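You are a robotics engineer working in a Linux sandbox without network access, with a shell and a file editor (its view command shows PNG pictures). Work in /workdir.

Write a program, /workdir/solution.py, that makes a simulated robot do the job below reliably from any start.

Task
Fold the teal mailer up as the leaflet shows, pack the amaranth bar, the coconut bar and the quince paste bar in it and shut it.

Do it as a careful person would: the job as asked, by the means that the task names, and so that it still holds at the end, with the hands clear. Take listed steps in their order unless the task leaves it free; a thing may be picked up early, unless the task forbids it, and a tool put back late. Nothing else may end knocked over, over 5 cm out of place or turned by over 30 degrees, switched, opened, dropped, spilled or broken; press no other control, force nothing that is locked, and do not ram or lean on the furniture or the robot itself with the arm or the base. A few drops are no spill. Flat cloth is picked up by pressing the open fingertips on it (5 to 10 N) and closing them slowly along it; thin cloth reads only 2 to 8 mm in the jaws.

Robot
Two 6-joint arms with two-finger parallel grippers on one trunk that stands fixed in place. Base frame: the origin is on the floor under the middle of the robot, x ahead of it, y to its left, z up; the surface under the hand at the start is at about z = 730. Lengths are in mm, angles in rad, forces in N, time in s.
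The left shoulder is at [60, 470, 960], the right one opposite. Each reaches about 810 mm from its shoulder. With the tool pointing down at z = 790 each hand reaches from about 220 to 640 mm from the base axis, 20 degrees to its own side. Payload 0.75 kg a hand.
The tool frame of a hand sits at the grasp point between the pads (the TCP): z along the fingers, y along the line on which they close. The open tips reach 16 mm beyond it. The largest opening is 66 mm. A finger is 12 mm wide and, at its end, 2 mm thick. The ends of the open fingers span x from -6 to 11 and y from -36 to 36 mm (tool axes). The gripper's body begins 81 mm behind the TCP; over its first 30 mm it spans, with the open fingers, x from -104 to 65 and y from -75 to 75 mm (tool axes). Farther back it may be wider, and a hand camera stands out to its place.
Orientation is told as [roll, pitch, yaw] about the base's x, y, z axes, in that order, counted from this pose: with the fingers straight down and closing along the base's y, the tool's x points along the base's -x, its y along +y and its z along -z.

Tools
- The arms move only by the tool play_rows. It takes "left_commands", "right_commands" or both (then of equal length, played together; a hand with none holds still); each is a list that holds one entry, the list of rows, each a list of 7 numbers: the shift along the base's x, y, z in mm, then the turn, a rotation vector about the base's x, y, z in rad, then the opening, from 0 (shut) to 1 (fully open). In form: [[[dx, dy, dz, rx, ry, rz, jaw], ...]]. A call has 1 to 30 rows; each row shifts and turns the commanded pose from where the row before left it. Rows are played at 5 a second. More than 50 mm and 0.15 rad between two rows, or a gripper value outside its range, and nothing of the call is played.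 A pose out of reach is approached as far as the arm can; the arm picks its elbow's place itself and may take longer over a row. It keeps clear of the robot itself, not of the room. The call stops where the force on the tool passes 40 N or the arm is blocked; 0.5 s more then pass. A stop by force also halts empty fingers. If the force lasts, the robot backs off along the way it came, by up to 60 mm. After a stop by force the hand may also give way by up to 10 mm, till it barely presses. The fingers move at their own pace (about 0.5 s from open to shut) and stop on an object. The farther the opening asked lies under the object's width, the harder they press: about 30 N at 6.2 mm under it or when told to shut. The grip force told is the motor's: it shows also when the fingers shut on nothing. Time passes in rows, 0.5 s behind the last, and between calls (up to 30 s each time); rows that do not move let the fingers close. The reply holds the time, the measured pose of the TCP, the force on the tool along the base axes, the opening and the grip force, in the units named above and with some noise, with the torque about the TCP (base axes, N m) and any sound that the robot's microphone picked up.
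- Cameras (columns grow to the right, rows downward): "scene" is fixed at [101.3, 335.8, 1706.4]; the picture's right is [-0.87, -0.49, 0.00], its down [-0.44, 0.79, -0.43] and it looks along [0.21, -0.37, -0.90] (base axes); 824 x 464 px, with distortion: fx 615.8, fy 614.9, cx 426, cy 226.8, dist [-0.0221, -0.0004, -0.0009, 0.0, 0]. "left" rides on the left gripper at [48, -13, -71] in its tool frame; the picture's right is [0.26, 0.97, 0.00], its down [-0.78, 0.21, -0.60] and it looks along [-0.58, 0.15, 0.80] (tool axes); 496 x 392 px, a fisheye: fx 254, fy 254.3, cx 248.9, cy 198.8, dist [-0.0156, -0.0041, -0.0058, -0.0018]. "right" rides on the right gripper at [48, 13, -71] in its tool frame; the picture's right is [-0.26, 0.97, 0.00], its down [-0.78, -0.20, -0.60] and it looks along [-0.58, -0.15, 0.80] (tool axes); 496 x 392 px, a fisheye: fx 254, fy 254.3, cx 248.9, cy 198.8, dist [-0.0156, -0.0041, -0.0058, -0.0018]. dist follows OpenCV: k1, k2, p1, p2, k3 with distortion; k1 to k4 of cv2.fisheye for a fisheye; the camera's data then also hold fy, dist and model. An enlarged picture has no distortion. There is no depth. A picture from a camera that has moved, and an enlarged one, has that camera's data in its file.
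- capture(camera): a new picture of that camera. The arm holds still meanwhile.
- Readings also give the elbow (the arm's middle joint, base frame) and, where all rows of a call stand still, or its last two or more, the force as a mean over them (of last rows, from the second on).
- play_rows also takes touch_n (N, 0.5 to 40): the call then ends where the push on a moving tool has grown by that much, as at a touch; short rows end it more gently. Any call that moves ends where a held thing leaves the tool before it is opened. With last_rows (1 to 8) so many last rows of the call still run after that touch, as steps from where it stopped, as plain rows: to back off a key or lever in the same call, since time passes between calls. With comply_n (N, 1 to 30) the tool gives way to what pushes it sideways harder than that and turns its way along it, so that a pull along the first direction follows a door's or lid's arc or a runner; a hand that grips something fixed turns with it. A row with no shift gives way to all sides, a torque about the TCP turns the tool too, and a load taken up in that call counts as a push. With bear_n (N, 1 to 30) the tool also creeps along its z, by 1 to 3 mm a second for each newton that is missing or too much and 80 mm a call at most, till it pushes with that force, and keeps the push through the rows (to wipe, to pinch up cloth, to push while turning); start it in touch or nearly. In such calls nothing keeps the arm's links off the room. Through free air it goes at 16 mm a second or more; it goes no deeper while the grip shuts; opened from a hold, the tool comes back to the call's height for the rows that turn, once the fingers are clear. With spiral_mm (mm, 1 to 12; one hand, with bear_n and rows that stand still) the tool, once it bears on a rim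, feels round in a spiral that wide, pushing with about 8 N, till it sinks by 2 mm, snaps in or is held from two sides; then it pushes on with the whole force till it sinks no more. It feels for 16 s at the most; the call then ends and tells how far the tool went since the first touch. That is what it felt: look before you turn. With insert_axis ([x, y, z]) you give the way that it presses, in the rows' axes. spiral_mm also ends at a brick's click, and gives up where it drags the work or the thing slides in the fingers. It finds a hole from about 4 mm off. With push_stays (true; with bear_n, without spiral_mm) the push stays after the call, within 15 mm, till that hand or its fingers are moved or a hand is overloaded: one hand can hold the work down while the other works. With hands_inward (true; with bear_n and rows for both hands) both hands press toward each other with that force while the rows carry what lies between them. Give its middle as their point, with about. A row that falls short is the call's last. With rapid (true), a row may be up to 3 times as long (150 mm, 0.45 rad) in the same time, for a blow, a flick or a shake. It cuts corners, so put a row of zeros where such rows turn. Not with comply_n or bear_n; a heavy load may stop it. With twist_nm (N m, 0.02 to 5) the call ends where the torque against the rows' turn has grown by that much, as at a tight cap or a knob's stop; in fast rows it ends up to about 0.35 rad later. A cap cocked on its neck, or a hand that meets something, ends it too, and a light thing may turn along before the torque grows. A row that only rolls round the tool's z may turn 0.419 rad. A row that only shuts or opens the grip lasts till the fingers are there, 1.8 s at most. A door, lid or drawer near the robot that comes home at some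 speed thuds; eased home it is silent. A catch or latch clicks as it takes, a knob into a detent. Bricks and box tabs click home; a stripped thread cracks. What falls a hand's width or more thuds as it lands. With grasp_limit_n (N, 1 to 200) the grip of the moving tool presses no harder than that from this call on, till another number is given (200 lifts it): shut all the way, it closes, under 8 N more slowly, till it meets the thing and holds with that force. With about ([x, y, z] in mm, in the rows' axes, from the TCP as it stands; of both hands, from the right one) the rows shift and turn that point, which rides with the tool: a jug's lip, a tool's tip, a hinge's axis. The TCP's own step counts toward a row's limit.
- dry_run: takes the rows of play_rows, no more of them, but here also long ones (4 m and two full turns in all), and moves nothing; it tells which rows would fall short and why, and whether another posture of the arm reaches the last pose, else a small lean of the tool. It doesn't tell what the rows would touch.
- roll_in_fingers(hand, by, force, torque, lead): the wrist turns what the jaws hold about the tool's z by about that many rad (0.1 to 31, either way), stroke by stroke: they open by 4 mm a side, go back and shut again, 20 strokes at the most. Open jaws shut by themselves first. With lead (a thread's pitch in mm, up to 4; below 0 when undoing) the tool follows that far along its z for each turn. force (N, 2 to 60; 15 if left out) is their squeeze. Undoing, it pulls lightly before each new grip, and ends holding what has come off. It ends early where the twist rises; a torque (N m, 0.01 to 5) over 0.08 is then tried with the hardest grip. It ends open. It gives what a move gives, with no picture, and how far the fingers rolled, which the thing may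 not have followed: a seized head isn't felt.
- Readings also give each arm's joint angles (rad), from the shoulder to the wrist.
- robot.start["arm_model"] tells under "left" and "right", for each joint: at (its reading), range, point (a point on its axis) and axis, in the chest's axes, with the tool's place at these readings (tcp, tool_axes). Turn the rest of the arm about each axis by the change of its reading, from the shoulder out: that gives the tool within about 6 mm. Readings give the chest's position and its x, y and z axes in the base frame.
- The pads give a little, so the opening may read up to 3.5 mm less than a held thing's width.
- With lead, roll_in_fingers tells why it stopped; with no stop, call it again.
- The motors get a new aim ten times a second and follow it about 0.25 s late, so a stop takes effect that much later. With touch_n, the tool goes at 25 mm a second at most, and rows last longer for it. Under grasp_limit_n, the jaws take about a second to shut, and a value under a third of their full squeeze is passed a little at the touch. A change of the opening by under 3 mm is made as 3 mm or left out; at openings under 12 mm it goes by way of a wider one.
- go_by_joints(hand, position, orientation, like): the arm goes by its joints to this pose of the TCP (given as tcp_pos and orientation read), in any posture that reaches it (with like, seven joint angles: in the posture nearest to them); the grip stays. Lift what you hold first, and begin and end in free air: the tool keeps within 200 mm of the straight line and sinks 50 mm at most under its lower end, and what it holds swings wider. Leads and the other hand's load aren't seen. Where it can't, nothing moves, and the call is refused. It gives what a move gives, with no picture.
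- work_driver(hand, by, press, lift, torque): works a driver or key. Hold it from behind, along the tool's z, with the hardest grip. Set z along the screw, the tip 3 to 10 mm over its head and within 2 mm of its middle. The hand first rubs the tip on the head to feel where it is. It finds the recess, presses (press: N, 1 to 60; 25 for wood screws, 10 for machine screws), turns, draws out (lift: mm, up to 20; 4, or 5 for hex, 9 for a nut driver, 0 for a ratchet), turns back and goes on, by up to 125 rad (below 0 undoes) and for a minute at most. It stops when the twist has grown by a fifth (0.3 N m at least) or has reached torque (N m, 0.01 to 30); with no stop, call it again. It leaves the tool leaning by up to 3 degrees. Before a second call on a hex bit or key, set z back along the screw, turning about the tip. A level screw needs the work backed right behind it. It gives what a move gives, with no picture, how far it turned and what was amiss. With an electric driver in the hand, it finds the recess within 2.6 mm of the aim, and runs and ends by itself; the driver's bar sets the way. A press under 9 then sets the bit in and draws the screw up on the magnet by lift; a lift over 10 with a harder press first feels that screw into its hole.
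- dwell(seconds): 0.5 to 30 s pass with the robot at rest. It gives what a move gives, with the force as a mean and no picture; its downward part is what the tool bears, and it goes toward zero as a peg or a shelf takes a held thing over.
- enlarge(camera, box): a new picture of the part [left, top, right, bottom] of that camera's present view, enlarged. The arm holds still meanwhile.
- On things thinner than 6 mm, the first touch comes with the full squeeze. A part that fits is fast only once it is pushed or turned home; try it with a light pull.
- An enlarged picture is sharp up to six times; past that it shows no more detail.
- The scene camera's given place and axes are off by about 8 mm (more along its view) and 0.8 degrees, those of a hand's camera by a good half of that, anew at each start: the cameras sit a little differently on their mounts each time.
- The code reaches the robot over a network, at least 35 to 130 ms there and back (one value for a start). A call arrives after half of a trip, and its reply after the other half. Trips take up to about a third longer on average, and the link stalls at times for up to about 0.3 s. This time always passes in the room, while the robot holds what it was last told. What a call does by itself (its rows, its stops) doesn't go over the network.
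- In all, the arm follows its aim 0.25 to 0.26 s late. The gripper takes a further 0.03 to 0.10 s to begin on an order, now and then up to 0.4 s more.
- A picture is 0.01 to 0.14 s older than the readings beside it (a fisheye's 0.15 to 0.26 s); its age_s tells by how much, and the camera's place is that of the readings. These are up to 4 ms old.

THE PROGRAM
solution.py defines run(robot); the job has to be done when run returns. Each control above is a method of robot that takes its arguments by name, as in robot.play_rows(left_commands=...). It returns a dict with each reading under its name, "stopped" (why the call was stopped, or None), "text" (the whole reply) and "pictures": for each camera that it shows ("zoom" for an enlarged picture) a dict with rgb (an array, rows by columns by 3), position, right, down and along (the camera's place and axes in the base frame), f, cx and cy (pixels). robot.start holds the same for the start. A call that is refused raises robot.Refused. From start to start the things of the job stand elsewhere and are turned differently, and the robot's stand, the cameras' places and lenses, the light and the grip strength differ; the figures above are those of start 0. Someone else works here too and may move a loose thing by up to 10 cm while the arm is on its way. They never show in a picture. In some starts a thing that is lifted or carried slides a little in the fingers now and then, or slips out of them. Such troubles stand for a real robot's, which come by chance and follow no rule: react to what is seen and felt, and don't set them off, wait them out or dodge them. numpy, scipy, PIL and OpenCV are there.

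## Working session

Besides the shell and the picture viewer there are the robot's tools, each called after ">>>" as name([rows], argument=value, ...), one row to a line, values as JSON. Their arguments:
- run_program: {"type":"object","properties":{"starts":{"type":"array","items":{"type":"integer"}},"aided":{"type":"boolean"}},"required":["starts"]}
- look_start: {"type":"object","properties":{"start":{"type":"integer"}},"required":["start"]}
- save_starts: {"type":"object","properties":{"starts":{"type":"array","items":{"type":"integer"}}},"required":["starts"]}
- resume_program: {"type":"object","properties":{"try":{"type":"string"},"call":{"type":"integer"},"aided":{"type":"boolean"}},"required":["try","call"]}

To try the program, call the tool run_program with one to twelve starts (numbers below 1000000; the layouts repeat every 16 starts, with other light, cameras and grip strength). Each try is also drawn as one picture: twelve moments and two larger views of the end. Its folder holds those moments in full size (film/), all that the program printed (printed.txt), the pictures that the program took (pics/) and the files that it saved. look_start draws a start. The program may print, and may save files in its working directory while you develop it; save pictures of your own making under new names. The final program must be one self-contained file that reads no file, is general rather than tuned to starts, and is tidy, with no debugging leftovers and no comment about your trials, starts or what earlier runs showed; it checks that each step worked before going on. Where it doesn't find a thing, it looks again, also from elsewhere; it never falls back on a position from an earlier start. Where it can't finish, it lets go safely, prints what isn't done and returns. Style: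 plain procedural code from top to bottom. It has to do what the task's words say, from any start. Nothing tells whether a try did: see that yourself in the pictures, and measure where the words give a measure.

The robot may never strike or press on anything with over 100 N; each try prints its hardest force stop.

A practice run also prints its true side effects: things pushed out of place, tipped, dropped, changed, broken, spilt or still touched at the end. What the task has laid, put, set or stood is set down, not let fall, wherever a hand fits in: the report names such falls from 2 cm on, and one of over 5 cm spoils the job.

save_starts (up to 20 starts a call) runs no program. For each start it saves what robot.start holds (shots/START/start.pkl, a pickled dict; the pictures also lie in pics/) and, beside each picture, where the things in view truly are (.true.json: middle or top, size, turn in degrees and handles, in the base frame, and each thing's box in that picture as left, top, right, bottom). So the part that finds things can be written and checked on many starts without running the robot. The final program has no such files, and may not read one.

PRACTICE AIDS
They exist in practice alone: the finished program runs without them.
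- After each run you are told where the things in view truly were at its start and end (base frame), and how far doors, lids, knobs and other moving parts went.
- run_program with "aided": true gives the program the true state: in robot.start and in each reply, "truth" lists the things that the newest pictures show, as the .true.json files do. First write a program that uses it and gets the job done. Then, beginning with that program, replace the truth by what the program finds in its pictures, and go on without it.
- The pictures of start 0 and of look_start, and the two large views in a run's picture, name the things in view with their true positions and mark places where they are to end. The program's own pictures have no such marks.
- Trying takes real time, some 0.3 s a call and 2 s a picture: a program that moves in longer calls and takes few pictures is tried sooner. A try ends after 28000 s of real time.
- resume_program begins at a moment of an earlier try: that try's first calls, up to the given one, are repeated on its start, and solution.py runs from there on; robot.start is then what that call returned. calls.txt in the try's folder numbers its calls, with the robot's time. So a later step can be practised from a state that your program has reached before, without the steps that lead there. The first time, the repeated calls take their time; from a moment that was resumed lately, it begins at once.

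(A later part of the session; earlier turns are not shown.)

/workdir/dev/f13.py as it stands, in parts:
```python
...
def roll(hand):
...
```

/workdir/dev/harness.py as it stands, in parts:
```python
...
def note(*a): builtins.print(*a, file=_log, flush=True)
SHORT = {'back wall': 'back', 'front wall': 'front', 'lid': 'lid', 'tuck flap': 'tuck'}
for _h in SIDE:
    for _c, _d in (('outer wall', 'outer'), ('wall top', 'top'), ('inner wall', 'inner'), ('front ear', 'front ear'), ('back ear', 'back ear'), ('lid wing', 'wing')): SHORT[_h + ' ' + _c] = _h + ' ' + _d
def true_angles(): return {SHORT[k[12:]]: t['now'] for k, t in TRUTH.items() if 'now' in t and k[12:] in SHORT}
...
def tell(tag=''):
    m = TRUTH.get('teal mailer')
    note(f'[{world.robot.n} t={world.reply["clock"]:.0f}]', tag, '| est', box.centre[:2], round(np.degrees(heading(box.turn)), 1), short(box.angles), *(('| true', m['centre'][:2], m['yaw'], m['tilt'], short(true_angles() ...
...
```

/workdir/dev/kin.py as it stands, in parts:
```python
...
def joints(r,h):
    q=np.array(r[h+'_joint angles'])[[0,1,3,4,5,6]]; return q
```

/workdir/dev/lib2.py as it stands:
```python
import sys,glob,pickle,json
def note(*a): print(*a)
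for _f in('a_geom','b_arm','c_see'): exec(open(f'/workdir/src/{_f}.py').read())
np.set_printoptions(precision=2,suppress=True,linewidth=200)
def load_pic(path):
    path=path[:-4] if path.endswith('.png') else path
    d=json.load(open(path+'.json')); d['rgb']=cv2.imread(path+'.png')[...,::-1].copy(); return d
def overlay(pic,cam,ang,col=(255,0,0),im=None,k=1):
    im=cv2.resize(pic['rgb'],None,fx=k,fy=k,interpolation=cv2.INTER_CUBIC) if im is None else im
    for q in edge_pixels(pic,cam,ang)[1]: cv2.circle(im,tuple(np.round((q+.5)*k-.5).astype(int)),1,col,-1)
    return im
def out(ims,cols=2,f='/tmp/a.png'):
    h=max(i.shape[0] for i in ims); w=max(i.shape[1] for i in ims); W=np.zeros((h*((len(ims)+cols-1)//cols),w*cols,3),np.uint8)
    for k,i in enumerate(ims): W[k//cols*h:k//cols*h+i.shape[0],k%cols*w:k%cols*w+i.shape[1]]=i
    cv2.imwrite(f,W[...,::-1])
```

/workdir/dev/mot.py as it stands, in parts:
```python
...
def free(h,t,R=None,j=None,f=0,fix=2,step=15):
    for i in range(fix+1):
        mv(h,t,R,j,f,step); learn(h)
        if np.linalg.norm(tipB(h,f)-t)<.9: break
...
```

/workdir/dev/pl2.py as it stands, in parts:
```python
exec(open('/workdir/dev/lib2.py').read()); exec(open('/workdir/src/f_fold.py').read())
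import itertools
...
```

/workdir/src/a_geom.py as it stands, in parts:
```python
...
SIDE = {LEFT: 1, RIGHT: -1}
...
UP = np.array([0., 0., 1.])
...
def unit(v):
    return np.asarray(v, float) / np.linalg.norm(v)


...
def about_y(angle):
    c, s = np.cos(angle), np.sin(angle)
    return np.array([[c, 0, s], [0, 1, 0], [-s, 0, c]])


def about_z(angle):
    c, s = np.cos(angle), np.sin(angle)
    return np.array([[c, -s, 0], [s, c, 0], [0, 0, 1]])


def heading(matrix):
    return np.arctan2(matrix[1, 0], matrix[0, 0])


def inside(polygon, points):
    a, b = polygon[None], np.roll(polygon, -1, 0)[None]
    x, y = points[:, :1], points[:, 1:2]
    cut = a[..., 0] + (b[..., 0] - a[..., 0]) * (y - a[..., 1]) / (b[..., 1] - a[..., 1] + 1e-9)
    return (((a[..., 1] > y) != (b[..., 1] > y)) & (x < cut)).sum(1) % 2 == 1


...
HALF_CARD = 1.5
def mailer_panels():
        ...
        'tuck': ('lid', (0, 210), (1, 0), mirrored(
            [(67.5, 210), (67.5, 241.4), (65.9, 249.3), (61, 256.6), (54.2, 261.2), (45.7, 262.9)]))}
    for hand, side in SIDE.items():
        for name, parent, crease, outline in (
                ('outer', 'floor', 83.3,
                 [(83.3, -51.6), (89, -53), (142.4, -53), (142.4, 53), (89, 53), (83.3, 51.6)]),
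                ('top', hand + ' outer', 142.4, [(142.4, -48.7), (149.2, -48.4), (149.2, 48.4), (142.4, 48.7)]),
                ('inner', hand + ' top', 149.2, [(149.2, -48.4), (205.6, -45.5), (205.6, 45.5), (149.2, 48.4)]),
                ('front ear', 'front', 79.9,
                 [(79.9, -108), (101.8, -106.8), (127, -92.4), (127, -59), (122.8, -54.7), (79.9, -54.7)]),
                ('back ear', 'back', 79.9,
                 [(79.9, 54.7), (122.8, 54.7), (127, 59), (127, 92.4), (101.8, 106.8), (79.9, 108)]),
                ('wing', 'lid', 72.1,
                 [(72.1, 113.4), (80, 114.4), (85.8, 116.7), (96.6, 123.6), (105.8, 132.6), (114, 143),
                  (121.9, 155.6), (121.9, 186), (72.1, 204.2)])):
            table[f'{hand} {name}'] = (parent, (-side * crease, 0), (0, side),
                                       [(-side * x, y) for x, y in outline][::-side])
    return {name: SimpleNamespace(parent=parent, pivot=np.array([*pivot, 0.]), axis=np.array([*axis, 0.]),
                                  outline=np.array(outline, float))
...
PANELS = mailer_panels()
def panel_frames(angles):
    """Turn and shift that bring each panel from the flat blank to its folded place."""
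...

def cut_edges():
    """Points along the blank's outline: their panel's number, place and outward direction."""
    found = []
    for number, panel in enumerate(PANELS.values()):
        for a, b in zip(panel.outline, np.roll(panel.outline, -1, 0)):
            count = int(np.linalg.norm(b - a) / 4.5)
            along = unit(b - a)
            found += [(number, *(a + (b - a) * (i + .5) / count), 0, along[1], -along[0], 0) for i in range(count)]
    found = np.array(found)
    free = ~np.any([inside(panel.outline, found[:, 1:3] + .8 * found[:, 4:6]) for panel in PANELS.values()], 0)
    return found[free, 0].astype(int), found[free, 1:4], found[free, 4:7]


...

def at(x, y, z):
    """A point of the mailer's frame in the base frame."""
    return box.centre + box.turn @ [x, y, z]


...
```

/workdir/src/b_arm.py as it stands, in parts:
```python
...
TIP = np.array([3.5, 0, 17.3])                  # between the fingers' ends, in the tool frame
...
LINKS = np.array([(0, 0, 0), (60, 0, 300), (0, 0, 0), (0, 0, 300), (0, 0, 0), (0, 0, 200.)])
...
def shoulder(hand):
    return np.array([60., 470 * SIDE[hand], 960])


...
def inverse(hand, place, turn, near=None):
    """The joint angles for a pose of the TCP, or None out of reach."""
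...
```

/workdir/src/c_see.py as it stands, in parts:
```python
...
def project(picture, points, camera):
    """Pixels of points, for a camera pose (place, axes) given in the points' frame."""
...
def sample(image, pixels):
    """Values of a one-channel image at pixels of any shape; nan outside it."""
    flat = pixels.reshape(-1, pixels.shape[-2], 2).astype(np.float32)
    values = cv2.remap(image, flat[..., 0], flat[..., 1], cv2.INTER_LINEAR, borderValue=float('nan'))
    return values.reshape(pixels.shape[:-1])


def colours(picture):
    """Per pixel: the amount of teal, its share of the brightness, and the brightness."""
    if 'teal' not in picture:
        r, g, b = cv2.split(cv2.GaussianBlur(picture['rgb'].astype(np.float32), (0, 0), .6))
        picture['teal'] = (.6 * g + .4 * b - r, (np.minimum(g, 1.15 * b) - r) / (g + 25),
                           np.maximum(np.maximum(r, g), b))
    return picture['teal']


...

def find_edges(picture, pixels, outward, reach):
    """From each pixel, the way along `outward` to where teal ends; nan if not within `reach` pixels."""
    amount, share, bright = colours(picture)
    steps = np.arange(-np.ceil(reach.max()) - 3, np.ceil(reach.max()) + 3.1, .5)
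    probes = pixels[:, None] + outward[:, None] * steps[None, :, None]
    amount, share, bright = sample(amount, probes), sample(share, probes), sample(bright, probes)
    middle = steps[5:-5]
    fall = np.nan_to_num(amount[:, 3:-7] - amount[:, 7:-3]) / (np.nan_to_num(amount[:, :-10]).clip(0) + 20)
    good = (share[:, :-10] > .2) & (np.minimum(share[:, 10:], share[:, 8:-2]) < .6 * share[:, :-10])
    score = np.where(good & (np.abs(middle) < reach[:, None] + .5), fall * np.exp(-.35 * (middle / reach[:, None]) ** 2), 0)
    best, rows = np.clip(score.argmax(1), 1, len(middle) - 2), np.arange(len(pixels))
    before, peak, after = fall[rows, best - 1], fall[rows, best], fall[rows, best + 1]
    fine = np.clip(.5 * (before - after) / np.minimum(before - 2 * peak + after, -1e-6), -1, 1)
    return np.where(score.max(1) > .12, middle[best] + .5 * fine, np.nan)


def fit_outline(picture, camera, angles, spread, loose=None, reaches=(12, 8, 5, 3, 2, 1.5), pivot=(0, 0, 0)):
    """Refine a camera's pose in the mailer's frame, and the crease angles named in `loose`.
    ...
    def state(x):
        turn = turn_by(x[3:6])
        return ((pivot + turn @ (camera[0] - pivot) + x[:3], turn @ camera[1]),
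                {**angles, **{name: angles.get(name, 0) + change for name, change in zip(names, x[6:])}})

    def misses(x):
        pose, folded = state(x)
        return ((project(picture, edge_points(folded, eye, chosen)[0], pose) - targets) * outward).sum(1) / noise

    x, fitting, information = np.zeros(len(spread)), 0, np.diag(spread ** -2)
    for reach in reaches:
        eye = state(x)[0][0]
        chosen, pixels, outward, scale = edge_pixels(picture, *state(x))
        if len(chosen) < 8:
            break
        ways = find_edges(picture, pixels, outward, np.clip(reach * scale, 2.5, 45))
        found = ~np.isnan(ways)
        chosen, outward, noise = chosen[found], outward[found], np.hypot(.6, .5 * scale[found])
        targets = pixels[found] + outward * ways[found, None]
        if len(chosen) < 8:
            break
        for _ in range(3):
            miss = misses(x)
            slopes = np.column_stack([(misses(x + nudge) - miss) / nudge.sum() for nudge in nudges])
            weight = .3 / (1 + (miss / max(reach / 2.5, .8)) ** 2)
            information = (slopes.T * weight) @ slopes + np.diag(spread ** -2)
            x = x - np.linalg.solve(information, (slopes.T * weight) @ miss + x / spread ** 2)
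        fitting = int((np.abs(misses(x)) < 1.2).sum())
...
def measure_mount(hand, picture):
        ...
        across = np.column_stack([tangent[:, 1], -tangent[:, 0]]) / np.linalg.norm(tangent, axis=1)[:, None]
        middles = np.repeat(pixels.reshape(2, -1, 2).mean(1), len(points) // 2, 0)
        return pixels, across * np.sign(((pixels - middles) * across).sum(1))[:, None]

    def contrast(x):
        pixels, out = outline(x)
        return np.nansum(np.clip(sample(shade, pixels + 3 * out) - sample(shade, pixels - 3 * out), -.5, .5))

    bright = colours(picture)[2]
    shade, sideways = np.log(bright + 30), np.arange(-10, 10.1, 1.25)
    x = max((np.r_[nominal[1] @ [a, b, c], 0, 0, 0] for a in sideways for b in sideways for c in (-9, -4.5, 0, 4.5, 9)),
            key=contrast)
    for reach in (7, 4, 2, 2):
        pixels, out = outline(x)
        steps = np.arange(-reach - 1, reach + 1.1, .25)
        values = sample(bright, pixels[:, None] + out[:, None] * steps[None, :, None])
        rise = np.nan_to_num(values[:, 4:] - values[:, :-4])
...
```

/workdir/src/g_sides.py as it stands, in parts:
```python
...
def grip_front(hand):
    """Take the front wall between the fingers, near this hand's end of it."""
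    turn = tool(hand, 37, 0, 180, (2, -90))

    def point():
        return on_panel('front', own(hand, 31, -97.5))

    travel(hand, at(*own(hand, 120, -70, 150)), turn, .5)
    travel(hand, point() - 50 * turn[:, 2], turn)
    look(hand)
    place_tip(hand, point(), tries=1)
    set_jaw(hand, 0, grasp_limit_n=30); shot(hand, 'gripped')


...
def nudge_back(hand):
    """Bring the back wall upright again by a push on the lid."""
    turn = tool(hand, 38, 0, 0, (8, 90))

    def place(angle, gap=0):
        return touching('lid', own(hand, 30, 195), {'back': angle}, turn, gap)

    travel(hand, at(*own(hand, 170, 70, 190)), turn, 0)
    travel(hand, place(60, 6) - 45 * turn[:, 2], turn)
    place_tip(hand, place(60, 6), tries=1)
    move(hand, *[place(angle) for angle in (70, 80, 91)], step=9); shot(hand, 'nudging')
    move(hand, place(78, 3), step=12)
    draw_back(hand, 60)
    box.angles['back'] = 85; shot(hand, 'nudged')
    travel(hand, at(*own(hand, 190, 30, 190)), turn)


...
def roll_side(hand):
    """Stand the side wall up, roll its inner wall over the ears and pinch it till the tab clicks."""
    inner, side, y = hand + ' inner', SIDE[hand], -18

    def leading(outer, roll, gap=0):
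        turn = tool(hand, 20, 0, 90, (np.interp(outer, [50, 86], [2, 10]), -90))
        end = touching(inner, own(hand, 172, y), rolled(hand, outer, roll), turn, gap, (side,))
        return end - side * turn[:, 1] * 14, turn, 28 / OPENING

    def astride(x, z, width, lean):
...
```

```bash
cd /workdir; cp -r src dev/src_old; python3 - <<'E'
s=open('src/a_geom.py').read()
a=s.index('def cut_edges():'); b=s.index('def at(x, y, z):')
s=s[:a]+'''def edge_samples():
    """Points along the rims of both faces of all panels: their panel's number, place and direction."""
    found = []
    for number, panel in enumerate(PANELS.values()):
        steps = np.roll(panel.outline, -1, 0) - panel.outline
        beyond = panel.outline + steps / 2 + [.8 * unit([y, -x]) for x, y in steps]
        panel.creased = np.any([inside(other.outline, beyond) for other in PANELS.values()], 0)
        for start, step in zip(panel.outline, steps):
            count = int(np.linalg.norm(step) / 4.5)
            found += [(number, *(start + step * (i + .5) / count), face, *unit(step), 0)
                      for i in range(count) for face in (-HALF_CARD, HALF_CARD)]
    found = np.array(found)
    return found[:, 0].astype(int), found[:, 1:4], found[:, 4:7]


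EDGE_PANEL, EDGE_POINT, EDGE_ALONG = edge_samples()


'''+s[b:]
open('src/a_geom.py','w').write(s)

s=open('src/c_see.py').read()
a=s.index('def colours(picture):'); b=s.index('def find_edges(')
s=s[:a]+'''def arm_parts(hand, tip, turn, joints, width):
    """Clouds of points whose hulls enclose an arm: the fingers, the hand's body, the forearm and the upper arm."""
    def block(xs, ys, zs):
        return np.array([(x, y, z) for x in xs for y in ys for z in zs], float)

    def finger(side, ups):
        return np.vstack([block(np.linspace(-3 - .34 * up, 10 + .21 * up + 9 * (up > 40), 4),
                                side * (width / 2 + np.linspace(-1, 2.5 + .41 * up + 3 * (up > 40), 4)), [TIP[2] + 1 - up])
                          for up in ups])

    parts = [finger(side, ups) for side in (1, -1) for ups in ((0, 12, 24, 38), (41, 52, 64, 76, 90))]
    body = [block((-25, 25), (-80, 80), (-100, -70)), block((-118, 68), (-32, 32), (-140, -68)),
            block((-38, 38), (-38, 38), (-205, -135))]
    ball = block(*[(-45, 45)] * 3)
    wrist, elbow = tip - turn @ (TIP + 200 * UP), shoulder(hand) + about_z(-SIDE[hand] * joints[0]) @ about_y(joints[1]) @ LINKS[1]
    return ([(part - TIP) @ turn.T + tip for part in parts + body]
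            + [np.vstack([ball + wrist, ball + elbow]), np.vstack([ball + elbow, ball + shoulder(hand)])])


def prepare(picture, camera, hiding):
    """Add per pixel the amount of teal and its share of the brightness; nan where a cloud of `hiding` is in the way."""
    r, g, b = cv2.split(cv2.GaussianBlur(picture['rgb'].astype(np.float32), (0, 0), .6))
    hidden = np.zeros(r.shape, np.uint8)
    if picture.get('model') == 'fisheye':
        hidden = cv2.circle(hidden + 1, (round(picture['cx']), round(picture['cy'])), int(.49 * r.shape[1]), 0, -1)
    for cloud in hiding:
        cloud = np.vstack([cloud, (cloud[:, None] + cloud[None]).reshape(-1, 3) / 2])
        local = (cloud - camera[0]) @ camera[1]
        ahead = local[:, 2] > .15 * np.linalg.norm(local, axis=1)
        if ahead.sum() > 2:
            cv2.fillConvexPoly(hidden, cv2.convexHull(np.round(project(picture, cloud[ahead], camera)).astype(np.int32)), 1)
    picture['hidden'] = hidden > 0
    picture['teal'] = [np.where(hidden, np.nan, image).astype(np.float32)
                       for image in (.6 * g + .4 * b - r, (np.minimum(g, 1.15 * b) - r) / (g + 25))]
    return picture


def edge_points(angles, chosen=slice(None)):
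    """The sample points on the panels' rims, in the mailer's frame, and the rims' directions."""
    turns, shifts = (np.array(part)[EDGE_PANEL[chosen]] for part in zip(*panel_frames(angles).values()))
    return np.einsum('nij,nj->ni', turns, EDGE_POINT[chosen]) + shifts, np.einsum('nij,nj->ni', turns, EDGE_ALONG[chosen])


def first_hits(eye, points, angles):
    """For rays from the eye through points: how far the card is (1 at the point), and whether it is teal there."""
    nearest, teal = np.full(len(points), np.inf), np.zeros(len(points), bool)
    for panel, (turn, shift) in zip(PANELS.values(), panel_frames(angles).values()):
        source, rays = (eye - shift) @ turn, (points - eye) @ turn + 1e-9
        face = (np.clip(source[2], -HALF_CARD, HALF_CARD) - source[2]) / rays[:, 2]
        face[~inside(panel.outline, source[:2] + face[:, None] * rays[:, :2]) | (face <= 0)] = np.inf
        starts, steps = panel.outline - source[:2], np.roll(panel.outline, -1, 0) - panel.outline
        skew = rays[:, :1] * steps[:, 1] - rays[:, 1:2] * steps[:, 0]
        rim = (starts[:, 0] * steps[:, 1] - starts[:, 1] * steps[:, 0]) / skew
        share = (starts[:, 0] * rays[:, 1:2] - starts[:, 1] * rays[:, :1]) / skew
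        rim[(np.abs(share - .5) > .5) | (np.abs(source[2] + rim * rays[:, 2:]) > HALF_CARD) | (rim <= 0)] = np.inf
        reach = np.minimum(face, rim.min(1))
        teal = np.where(reach < nearest, (face == reach) | panel.creased[rim.argmin(1)], teal)
        nearest = np.minimum(nearest, reach)
    return nearest, teal


def edge_pixels(picture, camera, angles):
    """For the rim points where teal is seen to end: their numbers, pixels, outward directions and pixels per mm."""
    points, along = edge_points(angles)
    pixels = project(picture, points, camera)
    chosen = np.flatnonzero(~np.isnan(sample(picture['teal'][1], pixels[None])[0]))
    points, along, pixels = points[chosen], along[chosen], pixels[chosen]
    distance = np.linalg.norm(points - camera[0], axis=1)
    aside = np.cross((points - camera[0]) / distance[:, None], along)
    lengthwise = np.linalg.norm(aside, axis=1)
    aside /= lengthwise[:, None] + 1e-9
    reach, teal = (part.reshape(4, -1) for part in first_hits(
        camera[0], np.vstack([points + way * aside for way in (-1.8, -.4, .4, 1.8)]), angles))
    usable = ((teal[0] == teal[1]) & (teal[1] != teal[2]) & (teal[2] == teal[3]) & (lengthwise > .3)
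              & (np.abs(reach[1:3] - 1).min(0) * distance < 6))
    tangent = project(picture, points + along, camera) - pixels
    across = np.column_stack([tangent[:, 1], -tangent[:, 0]]) / (np.linalg.norm(tangent, axis=1)[:, None] + 1e-9)
    across *= np.sign(((project(picture, points + aside, camera) - pixels) * across).sum(1) * (teal[1] - .5))[:, None]
    return chosen[usable], pixels[usable], across[usable], picture['f'] / distance[usable]


'''+s[b:]
s=s.replace('''    amount, share, bright = colours(picture)
    steps''','''    steps''').replace("amount, share, bright = sample(amount, probes), sample(share, probes), sample(bright, probes)","amount, share = (sample(image, probes) for image in picture['teal'])")
s=s.replace("edge_points(folded, eye, chosen)[0]","edge_points(folded, chosen)[0]").replace("        eye = state(x)[0][0]\n","")
s=s.replace("bright = colours(picture)[2]","bright = cv2.GaussianBlur(picture['rgb'].astype(np.float32), (0, 0), .6).max(2)")
open('src/c_see.py','w').write(s)
E
cat > dev/v1.py <<'E'
exec(open('/workdir/dev/lib2.py').read())
from types import SimpleNamespace
SHORT = {'back wall': 'back', 'front wall': 'front', 'lid': 'lid', 'tuck flap': 'tuck'}
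for _h in SIDE:
    for _c, _d in (('outer wall', 'outer'), ('wall top', 'top'), ('inner wall', 'inner'), ('front ear', 'front ear'), ('back ear', 'back ear'), ('lid wing', 'wing')): SHORT[_h + ' ' + _c] = _h + ' ' + _d
def tang(T): return {SHORT[k[12:]]: t['now'] for k, t in T.items() if 'now' in t and k[12:] in SHORT}
def items(run):
    d=sorted(glob.glob(f'/workdir/runs/{run}*'))[-1]
    R=pickle.load(open(d+'/rec.pkl','rb')); P=sorted(glob.glob(d+'/pics/*.png'),key=lambda p:int(p.split('/')[-1].split('_')[0]))[-len(R):]
    for r,p in zip(R,P):
        yield r,p
def load(r,p):
    pic=load_pic(p); hid=[]
    for h in SIDE:
        tip,T=r['tips'][h]; q=inverse(h,tip-T@TIP,T); parts=arm_parts(h,tip,T,q,r['jaws'][h]*66)
        hid+=parts[:4] if r['cam']==h else parts
    prepare(pic,r['pose'],hid)
    m=r['truth']['teal mailer']; c=np.array([*m['centre'][:2],r['box']['centre'][2]]); Tb=about_z(np.radians(m['yaw']))
    return pic,((r['pose'][0]-c)@Tb,Tb.T@r['pose'][1]),tang(r['truth'])
def draw(pic,cam,ang,k=1):
    im=pic['rgb'].copy(); im[pic['hidden']]=im[pic['hidden']]//2+np.array([60,0,60],np.uint8)
    im=cv2.resize(im,None,fx=k,fy=k,interpolation=cv2.INTER_CUBIC)
    ch,px,o,sc=edge_pixels(pic,cam,ang); w=find_edges(pic,px,o,np.clip(1.5*sc,2.5,45))
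    for q,v in zip(px,w): cv2.circle(im,tuple(np.round((q+.5)*k-.5).astype(int)),1,(255,0,0) if np.isnan(v) else (255,255,0),-1)
    return im
if __name__=='__main__':
    ims=[]
    for r,p in items(sys.argv[1]):
        if len(sys.argv)>2 and str(r['n']) not in sys.argv[2:]: continue
        pic,cam,ang=load(r,p); t=time.time()
        tip=r['tips'].get(r['cam'],(r['box']['centre'],))[0]; piv=(tip-r['box']['centre'])@r['box']['turn']
        loose={n:(4 if a>3 else 1.5) for n,a in ang.items()}
        seen,a2,n,doubt=fit_outline(pic,cam,ang,(5,5,2.5,.015,.015,.03),loose,pivot=piv)
        mv=seen[0]+seen[1]@cam[1].T@(piv-cam[0])-piv
        print(r['n'],r['cam'],n,'of',len(edge_pixels(pic,seen,a2)[0]),'moved',mv,'yaw %.1f'%np.degrees(heading(seen[1]@cam[1].T)),doubt[:3],{k:round(a2[k]-ang[k]) for k in ang if abs(a2[k]-ang[k])>1.5},'%.1fs'%(time.time()-t))
        ims.append(draw(pic,seen,a2))
    out(ims[:12],3)
E
python3 dev/v1.py 053
```

```text
341 right 198 of 206 moved [-2.47  0.98  0.15] yaw 0.4 [0.63 1.72 1.03] {} 0.4s
344 right 106 of 122 moved [-1.25  2.81 -1.42] yaw 0.8 [1.06 1.38 1.77] {'left outer': 2, 'back': 3, 'lid': 6} 0.3s
346 right 58 of 66 moved [-1.   -0.21  0.06] yaw -0.6 [2.01 1.22 2.34] {'back': -4} 0.3s
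348 right 26 of 29 moved [-2.16 -0.52  0.3 ] yaw 0.7 [1.56 1.25 2.43] {} 0.3s
352 right 96 of 98 moved [-0.43 -0.11  0.43] yaw 0.6 [1.22 1.74 0.95] {} 0.4s
359 right 45 of 46 moved [-0.31 -1.58  0.25] yaw 0.9 [0.94 2.56 2.41] {} 0.3s
362 right 81 of 81 moved [-0.47 -2.52  0.27] yaw 0.8 [1.9  0.76 2.08] {} 0.3s
```

View /tmp/a.png

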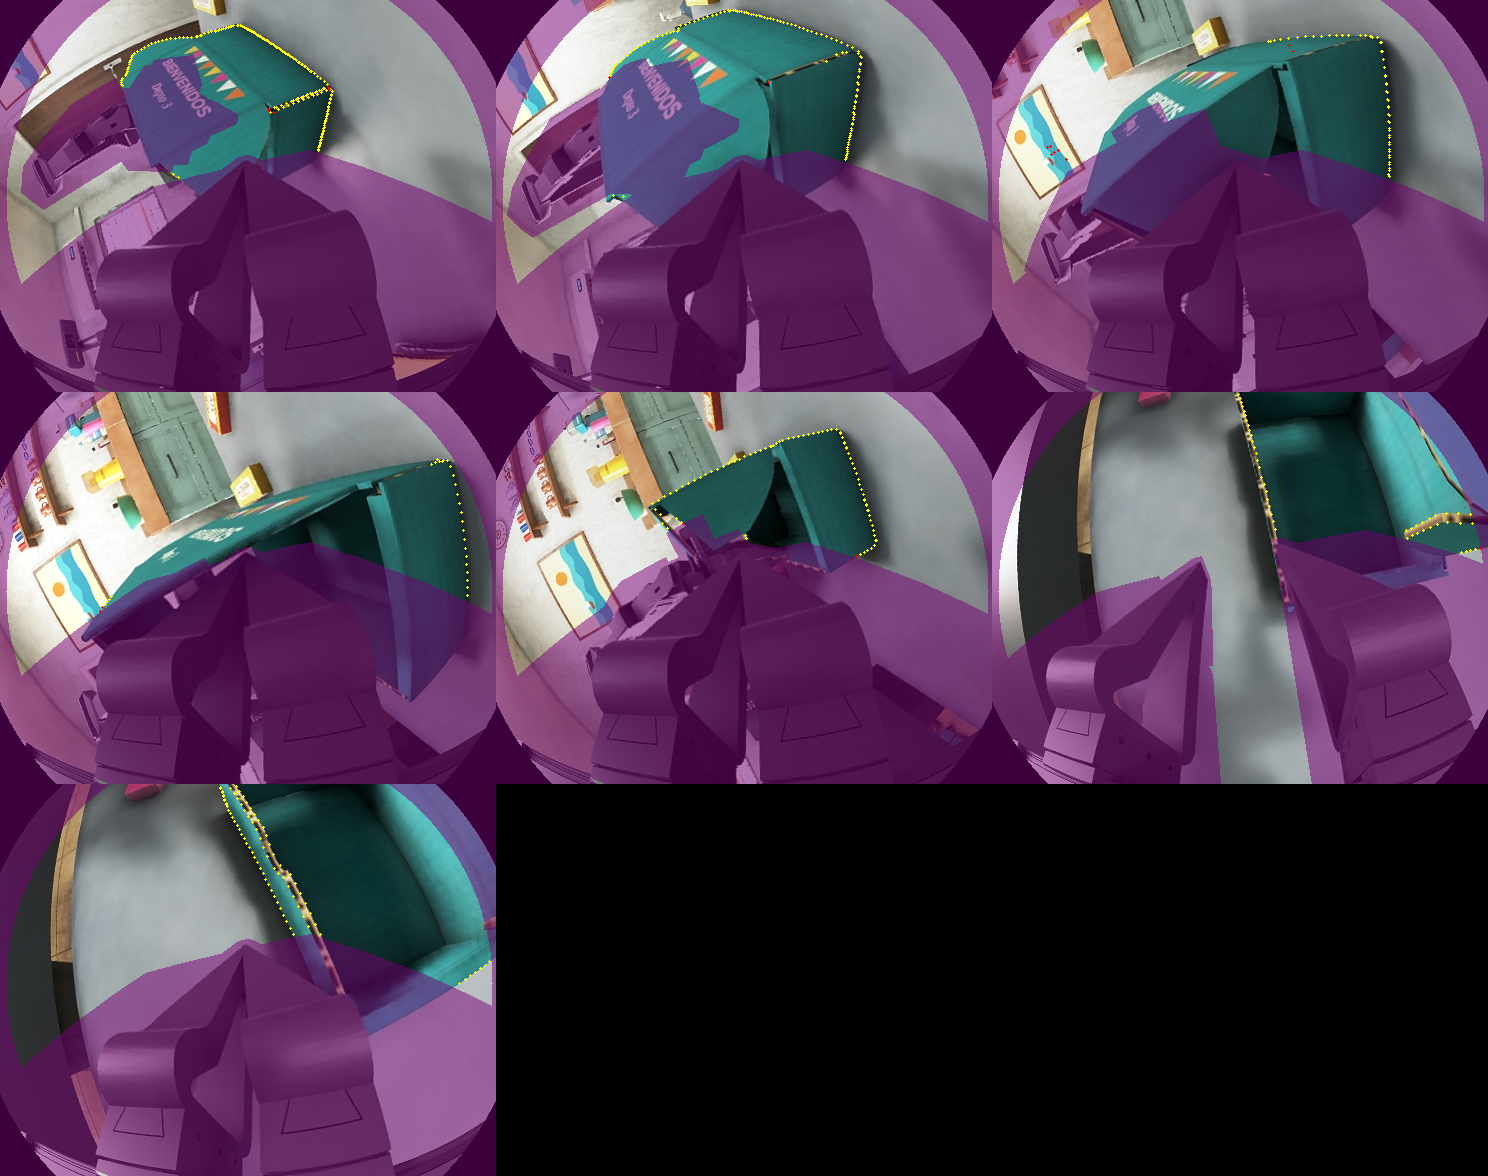

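```bash
cd /workdir; python3 - <<'E'
s=open('src/c_see.py').read()
a=s.index('    def finger(side, ups):'); b=s.index('    body = [')
s=s[:a]+'''    def finger(side, ups):
        return np.vstack([block(np.linspace(-3 - .34 * up, 10 + .21 * up + 5 * (up > 50), 3),
                                side * (width / 2 + np.linspace(-1, min(2.5 + .41 * up, 25), 3)), [TIP[2] + 1 - up])
                          for up in ups])

    parts = [finger(side, ups) for side in (1, -1) for ups in ((0, 25, 50), (56, 70, 90))]
'''+s[b:]
a=s.index('def prepare('); b=s.index('def edge_points(')
s=s[:a]+'''def prepare(picture, camera, hiding):
    """Add per pixel the amount of teal, its share of the brightness, and how far the view is free of the `hiding` clouds."""
    r, g, b = cv2.split(cv2.GaussianBlur(picture['rgb'].astype(np.float32), (0, 0), .6))
    picture['teal'] = .6 * g + .4 * b - r, (np.minimum(g, 1.15 * b) - r) / (g + 25)
    picture['free'] = free = np.full(r.shape, 9999, np.float32)
    for distance, cloud in sorted(((np.linalg.norm(cloud - camera[0], axis=1).min(), cloud) for cloud in hiding),
                                  key=lambda pair: -pair[0]):
        cloud = (cloud[:, None] + cloud[None]).reshape(-1, 3) / 2
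        ahead = (cloud - camera[0]) @ camera[1][:, 2] > .15 * np.linalg.norm(cloud - camera[0], axis=1)
        if ahead.sum() > 2:
            hull = cv2.convexHull(np.round(project(picture, cloud[ahead], camera)).astype(np.int32))
            cv2.fillConvexPoly(free, hull, float(distance))
    if picture.get('model') == 'fisheye':
        rows, columns = np.indices(r.shape)
        free[np.hypot(columns - picture['cx'], rows - picture['cy']) > .485 * r.shape[1]] = 0
    return picture


'''+s[b:]
s=s.replace('''    pixels = project(picture, points, camera)
    chosen = np.flatnonzero(~np.isnan(sample(picture['teal'][1], pixels[None])[0]))
    points, along, pixels = points[chosen], along[chosen], pixels[chosen]
    distance = np.linalg.norm(points - camera[0], axis=1)
''','''    pixels, distance = project(picture, points, camera), np.linalg.norm(points - camera[0], axis=1)
    chosen = np.flatnonzero((sample(picture['free'], pixels[None])[0] > distance) & ((points - camera[0]) @ camera[1][:, 2] > 10))
    points, along, pixels, distance = points[chosen], along[chosen], pixels[chosen], distance[chosen]
''')
s=s.replace('''        found = ~np.isnan(ways)
        chosen, outward, noise = chosen[found], outward[found], np.hypot(.6, .5 * scale[found])
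        targets = pixels[found] + outward * ways[found, None]
''','''        targets = pixels + outward * np.nan_to_num(ways)[:, None]
        found = ~np.isnan(ways) & (sample(picture['free'], (targets + 2 * outward)[None])[0] > picture['f'] / scale)
        chosen, targets, outward, noise = chosen[found], targets[found], outward[found], np.hypot(.6, .5 * scale[found])
''')
open('src/c_see.py','w').write(s)
s=open('dev/v1.py').read()
s=s.replace("im[pic['hidden']]=im[pic['hidden']]//2+np.array([60,0,60],np.uint8)","H=pic['free']<np.linalg.norm(cam[0]); im[H]=im[H]//2+np.array([60,0,60],np.uint8)")
open('dev/v1.py','w').write(s)
E
python3 dev/v1.py 053; python3 dev/v1.py 050 | cut -c1-170
```

```text
341 right 254 of 263 moved [-2.88  1.83  0.52] yaw 0.6 [0.5  1.18 0.58] {'left outer': 2} 0.4s
344 right 173 of 186 moved [-2.3   2.48 -3.11] yaw 0.7 [0.51 1.04 0.59] {'left outer': 2, 'back': 4, 'right outer': 2, 'lid': 6} 0.4s
346 right 156 of 164 moved [-2.24  1.87 -1.59] yaw 0.8 [0.66 0.9  0.74] {'back': 3, 'lid': 2} 0.4s
348 right 49 of 53 moved [-2.06 -0.59  0.46] yaw 0.8 [1.17 1.09 1.46] {} 0.4s
352 right 140 of 144 moved [-0.54  0.46  0.29] yaw 0.9 [1.14 1.32 0.82] {} 0.4s
359 right 94 of 96 moved [-0.11 -3.39  0.67] yaw 1.0 [0.61 1.27 1.75] {'front': -2} 0.3s
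362 right 101 of 102 moved [-0.39 -2.53  0.3 ] yaw 0.8 [1.88 0.68 2.07] {} 0.3s
159 left 76 of 78 moved [ 0.13 -1.96 -0.49] yaw 0.7 [1.5  1.29 1.95] {} 0.3s
162 left 16 of 16 moved [ 0.35 -0.89  0.05] yaw 0.7 [2.85 2.43 2.44] {} 0.3s
164 left 16 of 16 moved [-0.21 -1.81 -0.01] yaw 0.7 [2.51 2.48 2.43] {} 0.2s
166 right 142 of 153 moved [-2.52  2.9  -0.34] yaw 0.6 [0.59 1.02 0.49] {} 0.4s
172 right 249 of 273 moved [-0.97  1.57 -0.28] yaw 0.7 [0.4  0.69 0.95] {'lid': -2} 0.6s
174 right 193 of 229 moved [ 0.11  2.91 -0.04] yaw 0.7 [0.55 0.7  0.79] {} 0.5s
180 right 219 of 233 moved [-0.25  2.76  1.06] yaw 0.8 [0.51 0.5  1.12] {} 0.4s
187 right 100 of 105 moved [-1.75 -0.42  0.12] yaw 0.1 [0.68 1.19 1.78] {} 0.3s
190 right 63 of 69 moved [0.05 0.16 0.68] yaw 0.7 [1.46 1.59 1.91] {} 0.3s
192 right 63 of 69 moved [-0.09 -0.69  0.79] yaw 0.7 [1.42 1.57 1.85] {} 0.2s
194 left 145 of 146 moved [-0.25 -2.62  0.1 ] yaw 0.3 [0.79 1.07 0.81] {} 0.3s
200 left 138 of 147 moved [-1.06 -1.29 -1.25] yaw 0.3 [0.5  0.94 0.94] {} 0.3s
202 left 127 of 143 moved [ 0.75 -2.65 -0.39] yaw 0.6 [0.7  1.38 1.15] {} 0.3s
208 left 186 of 197 moved [-0.58 -1.88  0.92] yaw 0.3 [0.57 0.53 1.18] {} 0.3s
213 left 70 of 75 moved [-1.36 -1.03  1.27] yaw 0.4 [1.73 2.28 1.12] {} 0.3s
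216 left 97 of 103 moved [-0.72 -0.96  1.4 ] yaw 0.3 [1.87 2.59 1.65] {'front': 2} 0.4s
219 left 120 of 123 moved [ 0.04 -2.75  0.18] yaw 0.4 [0.56 1.03 1.05] {'back': 2} 0.3s
226 left 75 of 87 moved [-0.91 -2.   -0.73] yaw 0.2 [0.74 0.98 1.18] {'back': 2} 0.3s
229 left 67 of 68 moved [-0.88 -0.28 -0.48] yaw 0.5 [1.34 2.23 1.32] {} 0.3s
233 left 204 of 215 moved [-1.1  -1.45  0.05] yaw 0.4 [0.51 1.07 0.8 ] {} 0.5s
235 left 113 of 108 moved [-1.5  -2.99 -0.6 ] yaw 0.3 [1.06 0.74 1.78] {} 0.5s
236 left 100 of 112 moved [-2.04 -3.33 -2.99] yaw 0.3 [1.65 0.85 1.79] {} 0.4s
239 left 88 of 92 moved [-1.42 -1.17 -4.02] yaw 0.3 [0.51 0.57 1.13] {} 0.4s
241 left 82 of 84 moved [-1.94 -1.38 -4.77] yaw 0.3 [0.42 0.53 0.98] {} 0.4s
243 left 67 of 72 moved [-1.68 -1.79 -3.8 ] yaw 0.3 [0.41 0.9  1.36] {} 0.5s
245 left 50 of 54 moved [-1.6  -0.31 -4.34] yaw 0.1 [0.43 1.22 1.16] {} 0.7s
247 left 34 of 38 moved [-1.44  0.54 -3.41] yaw 0.0 [0.41 1.73 1.49] {} 0.5s
249 left 0 of 15 moved [0. 0. 0.] yaw -0.0 [5.  5.  2.5] {} 0.1s
251 left 14 of 16 moved [-0.23  3.11 -1.05] yaw 0.3 [1.31 3.54 2.21] {'front': -2} 0.5s
253 left 8 of 9 moved [-0.34 -0.   -0.  ] yaw 0.2 [3.24 5.   2.5 ] {} 0.3s
255 left 8 of 8 moved [-0.29 -0.   -0.  ] yaw 0.2 [3.25 5.   2.5 ] {} 0.3s
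257 left 0 of 0 moved [0. 0. 0.] yaw -0.0 [5.  5.  2.5] {} 0.1sTraceback (most recent call last):
  File "/workdir/dev/v1.py", line 36, in <module>
    ims.append(draw(pic,seen,a2))
               ~~~~^^^^^^^^^^^^^
  File "/workdir/dev/v1.py", line 23, in draw
    ch,px,o,sc=edge_pixels(pic,cam,ang); w=find_edges(pic,px,o,np.clip(1.5*sc,2.5,45))
                                           ~~~~~~~~~~^^^^^^^^^^^^^^^^^^^^^^^^^^^^^^^^^
  File "<string>", line 117, in find_edges
    return umr_maximum(a, axis, None, out, keepdims, initial, where)
ValueError: zero-size array to reduction operation maximum which has no identity
```

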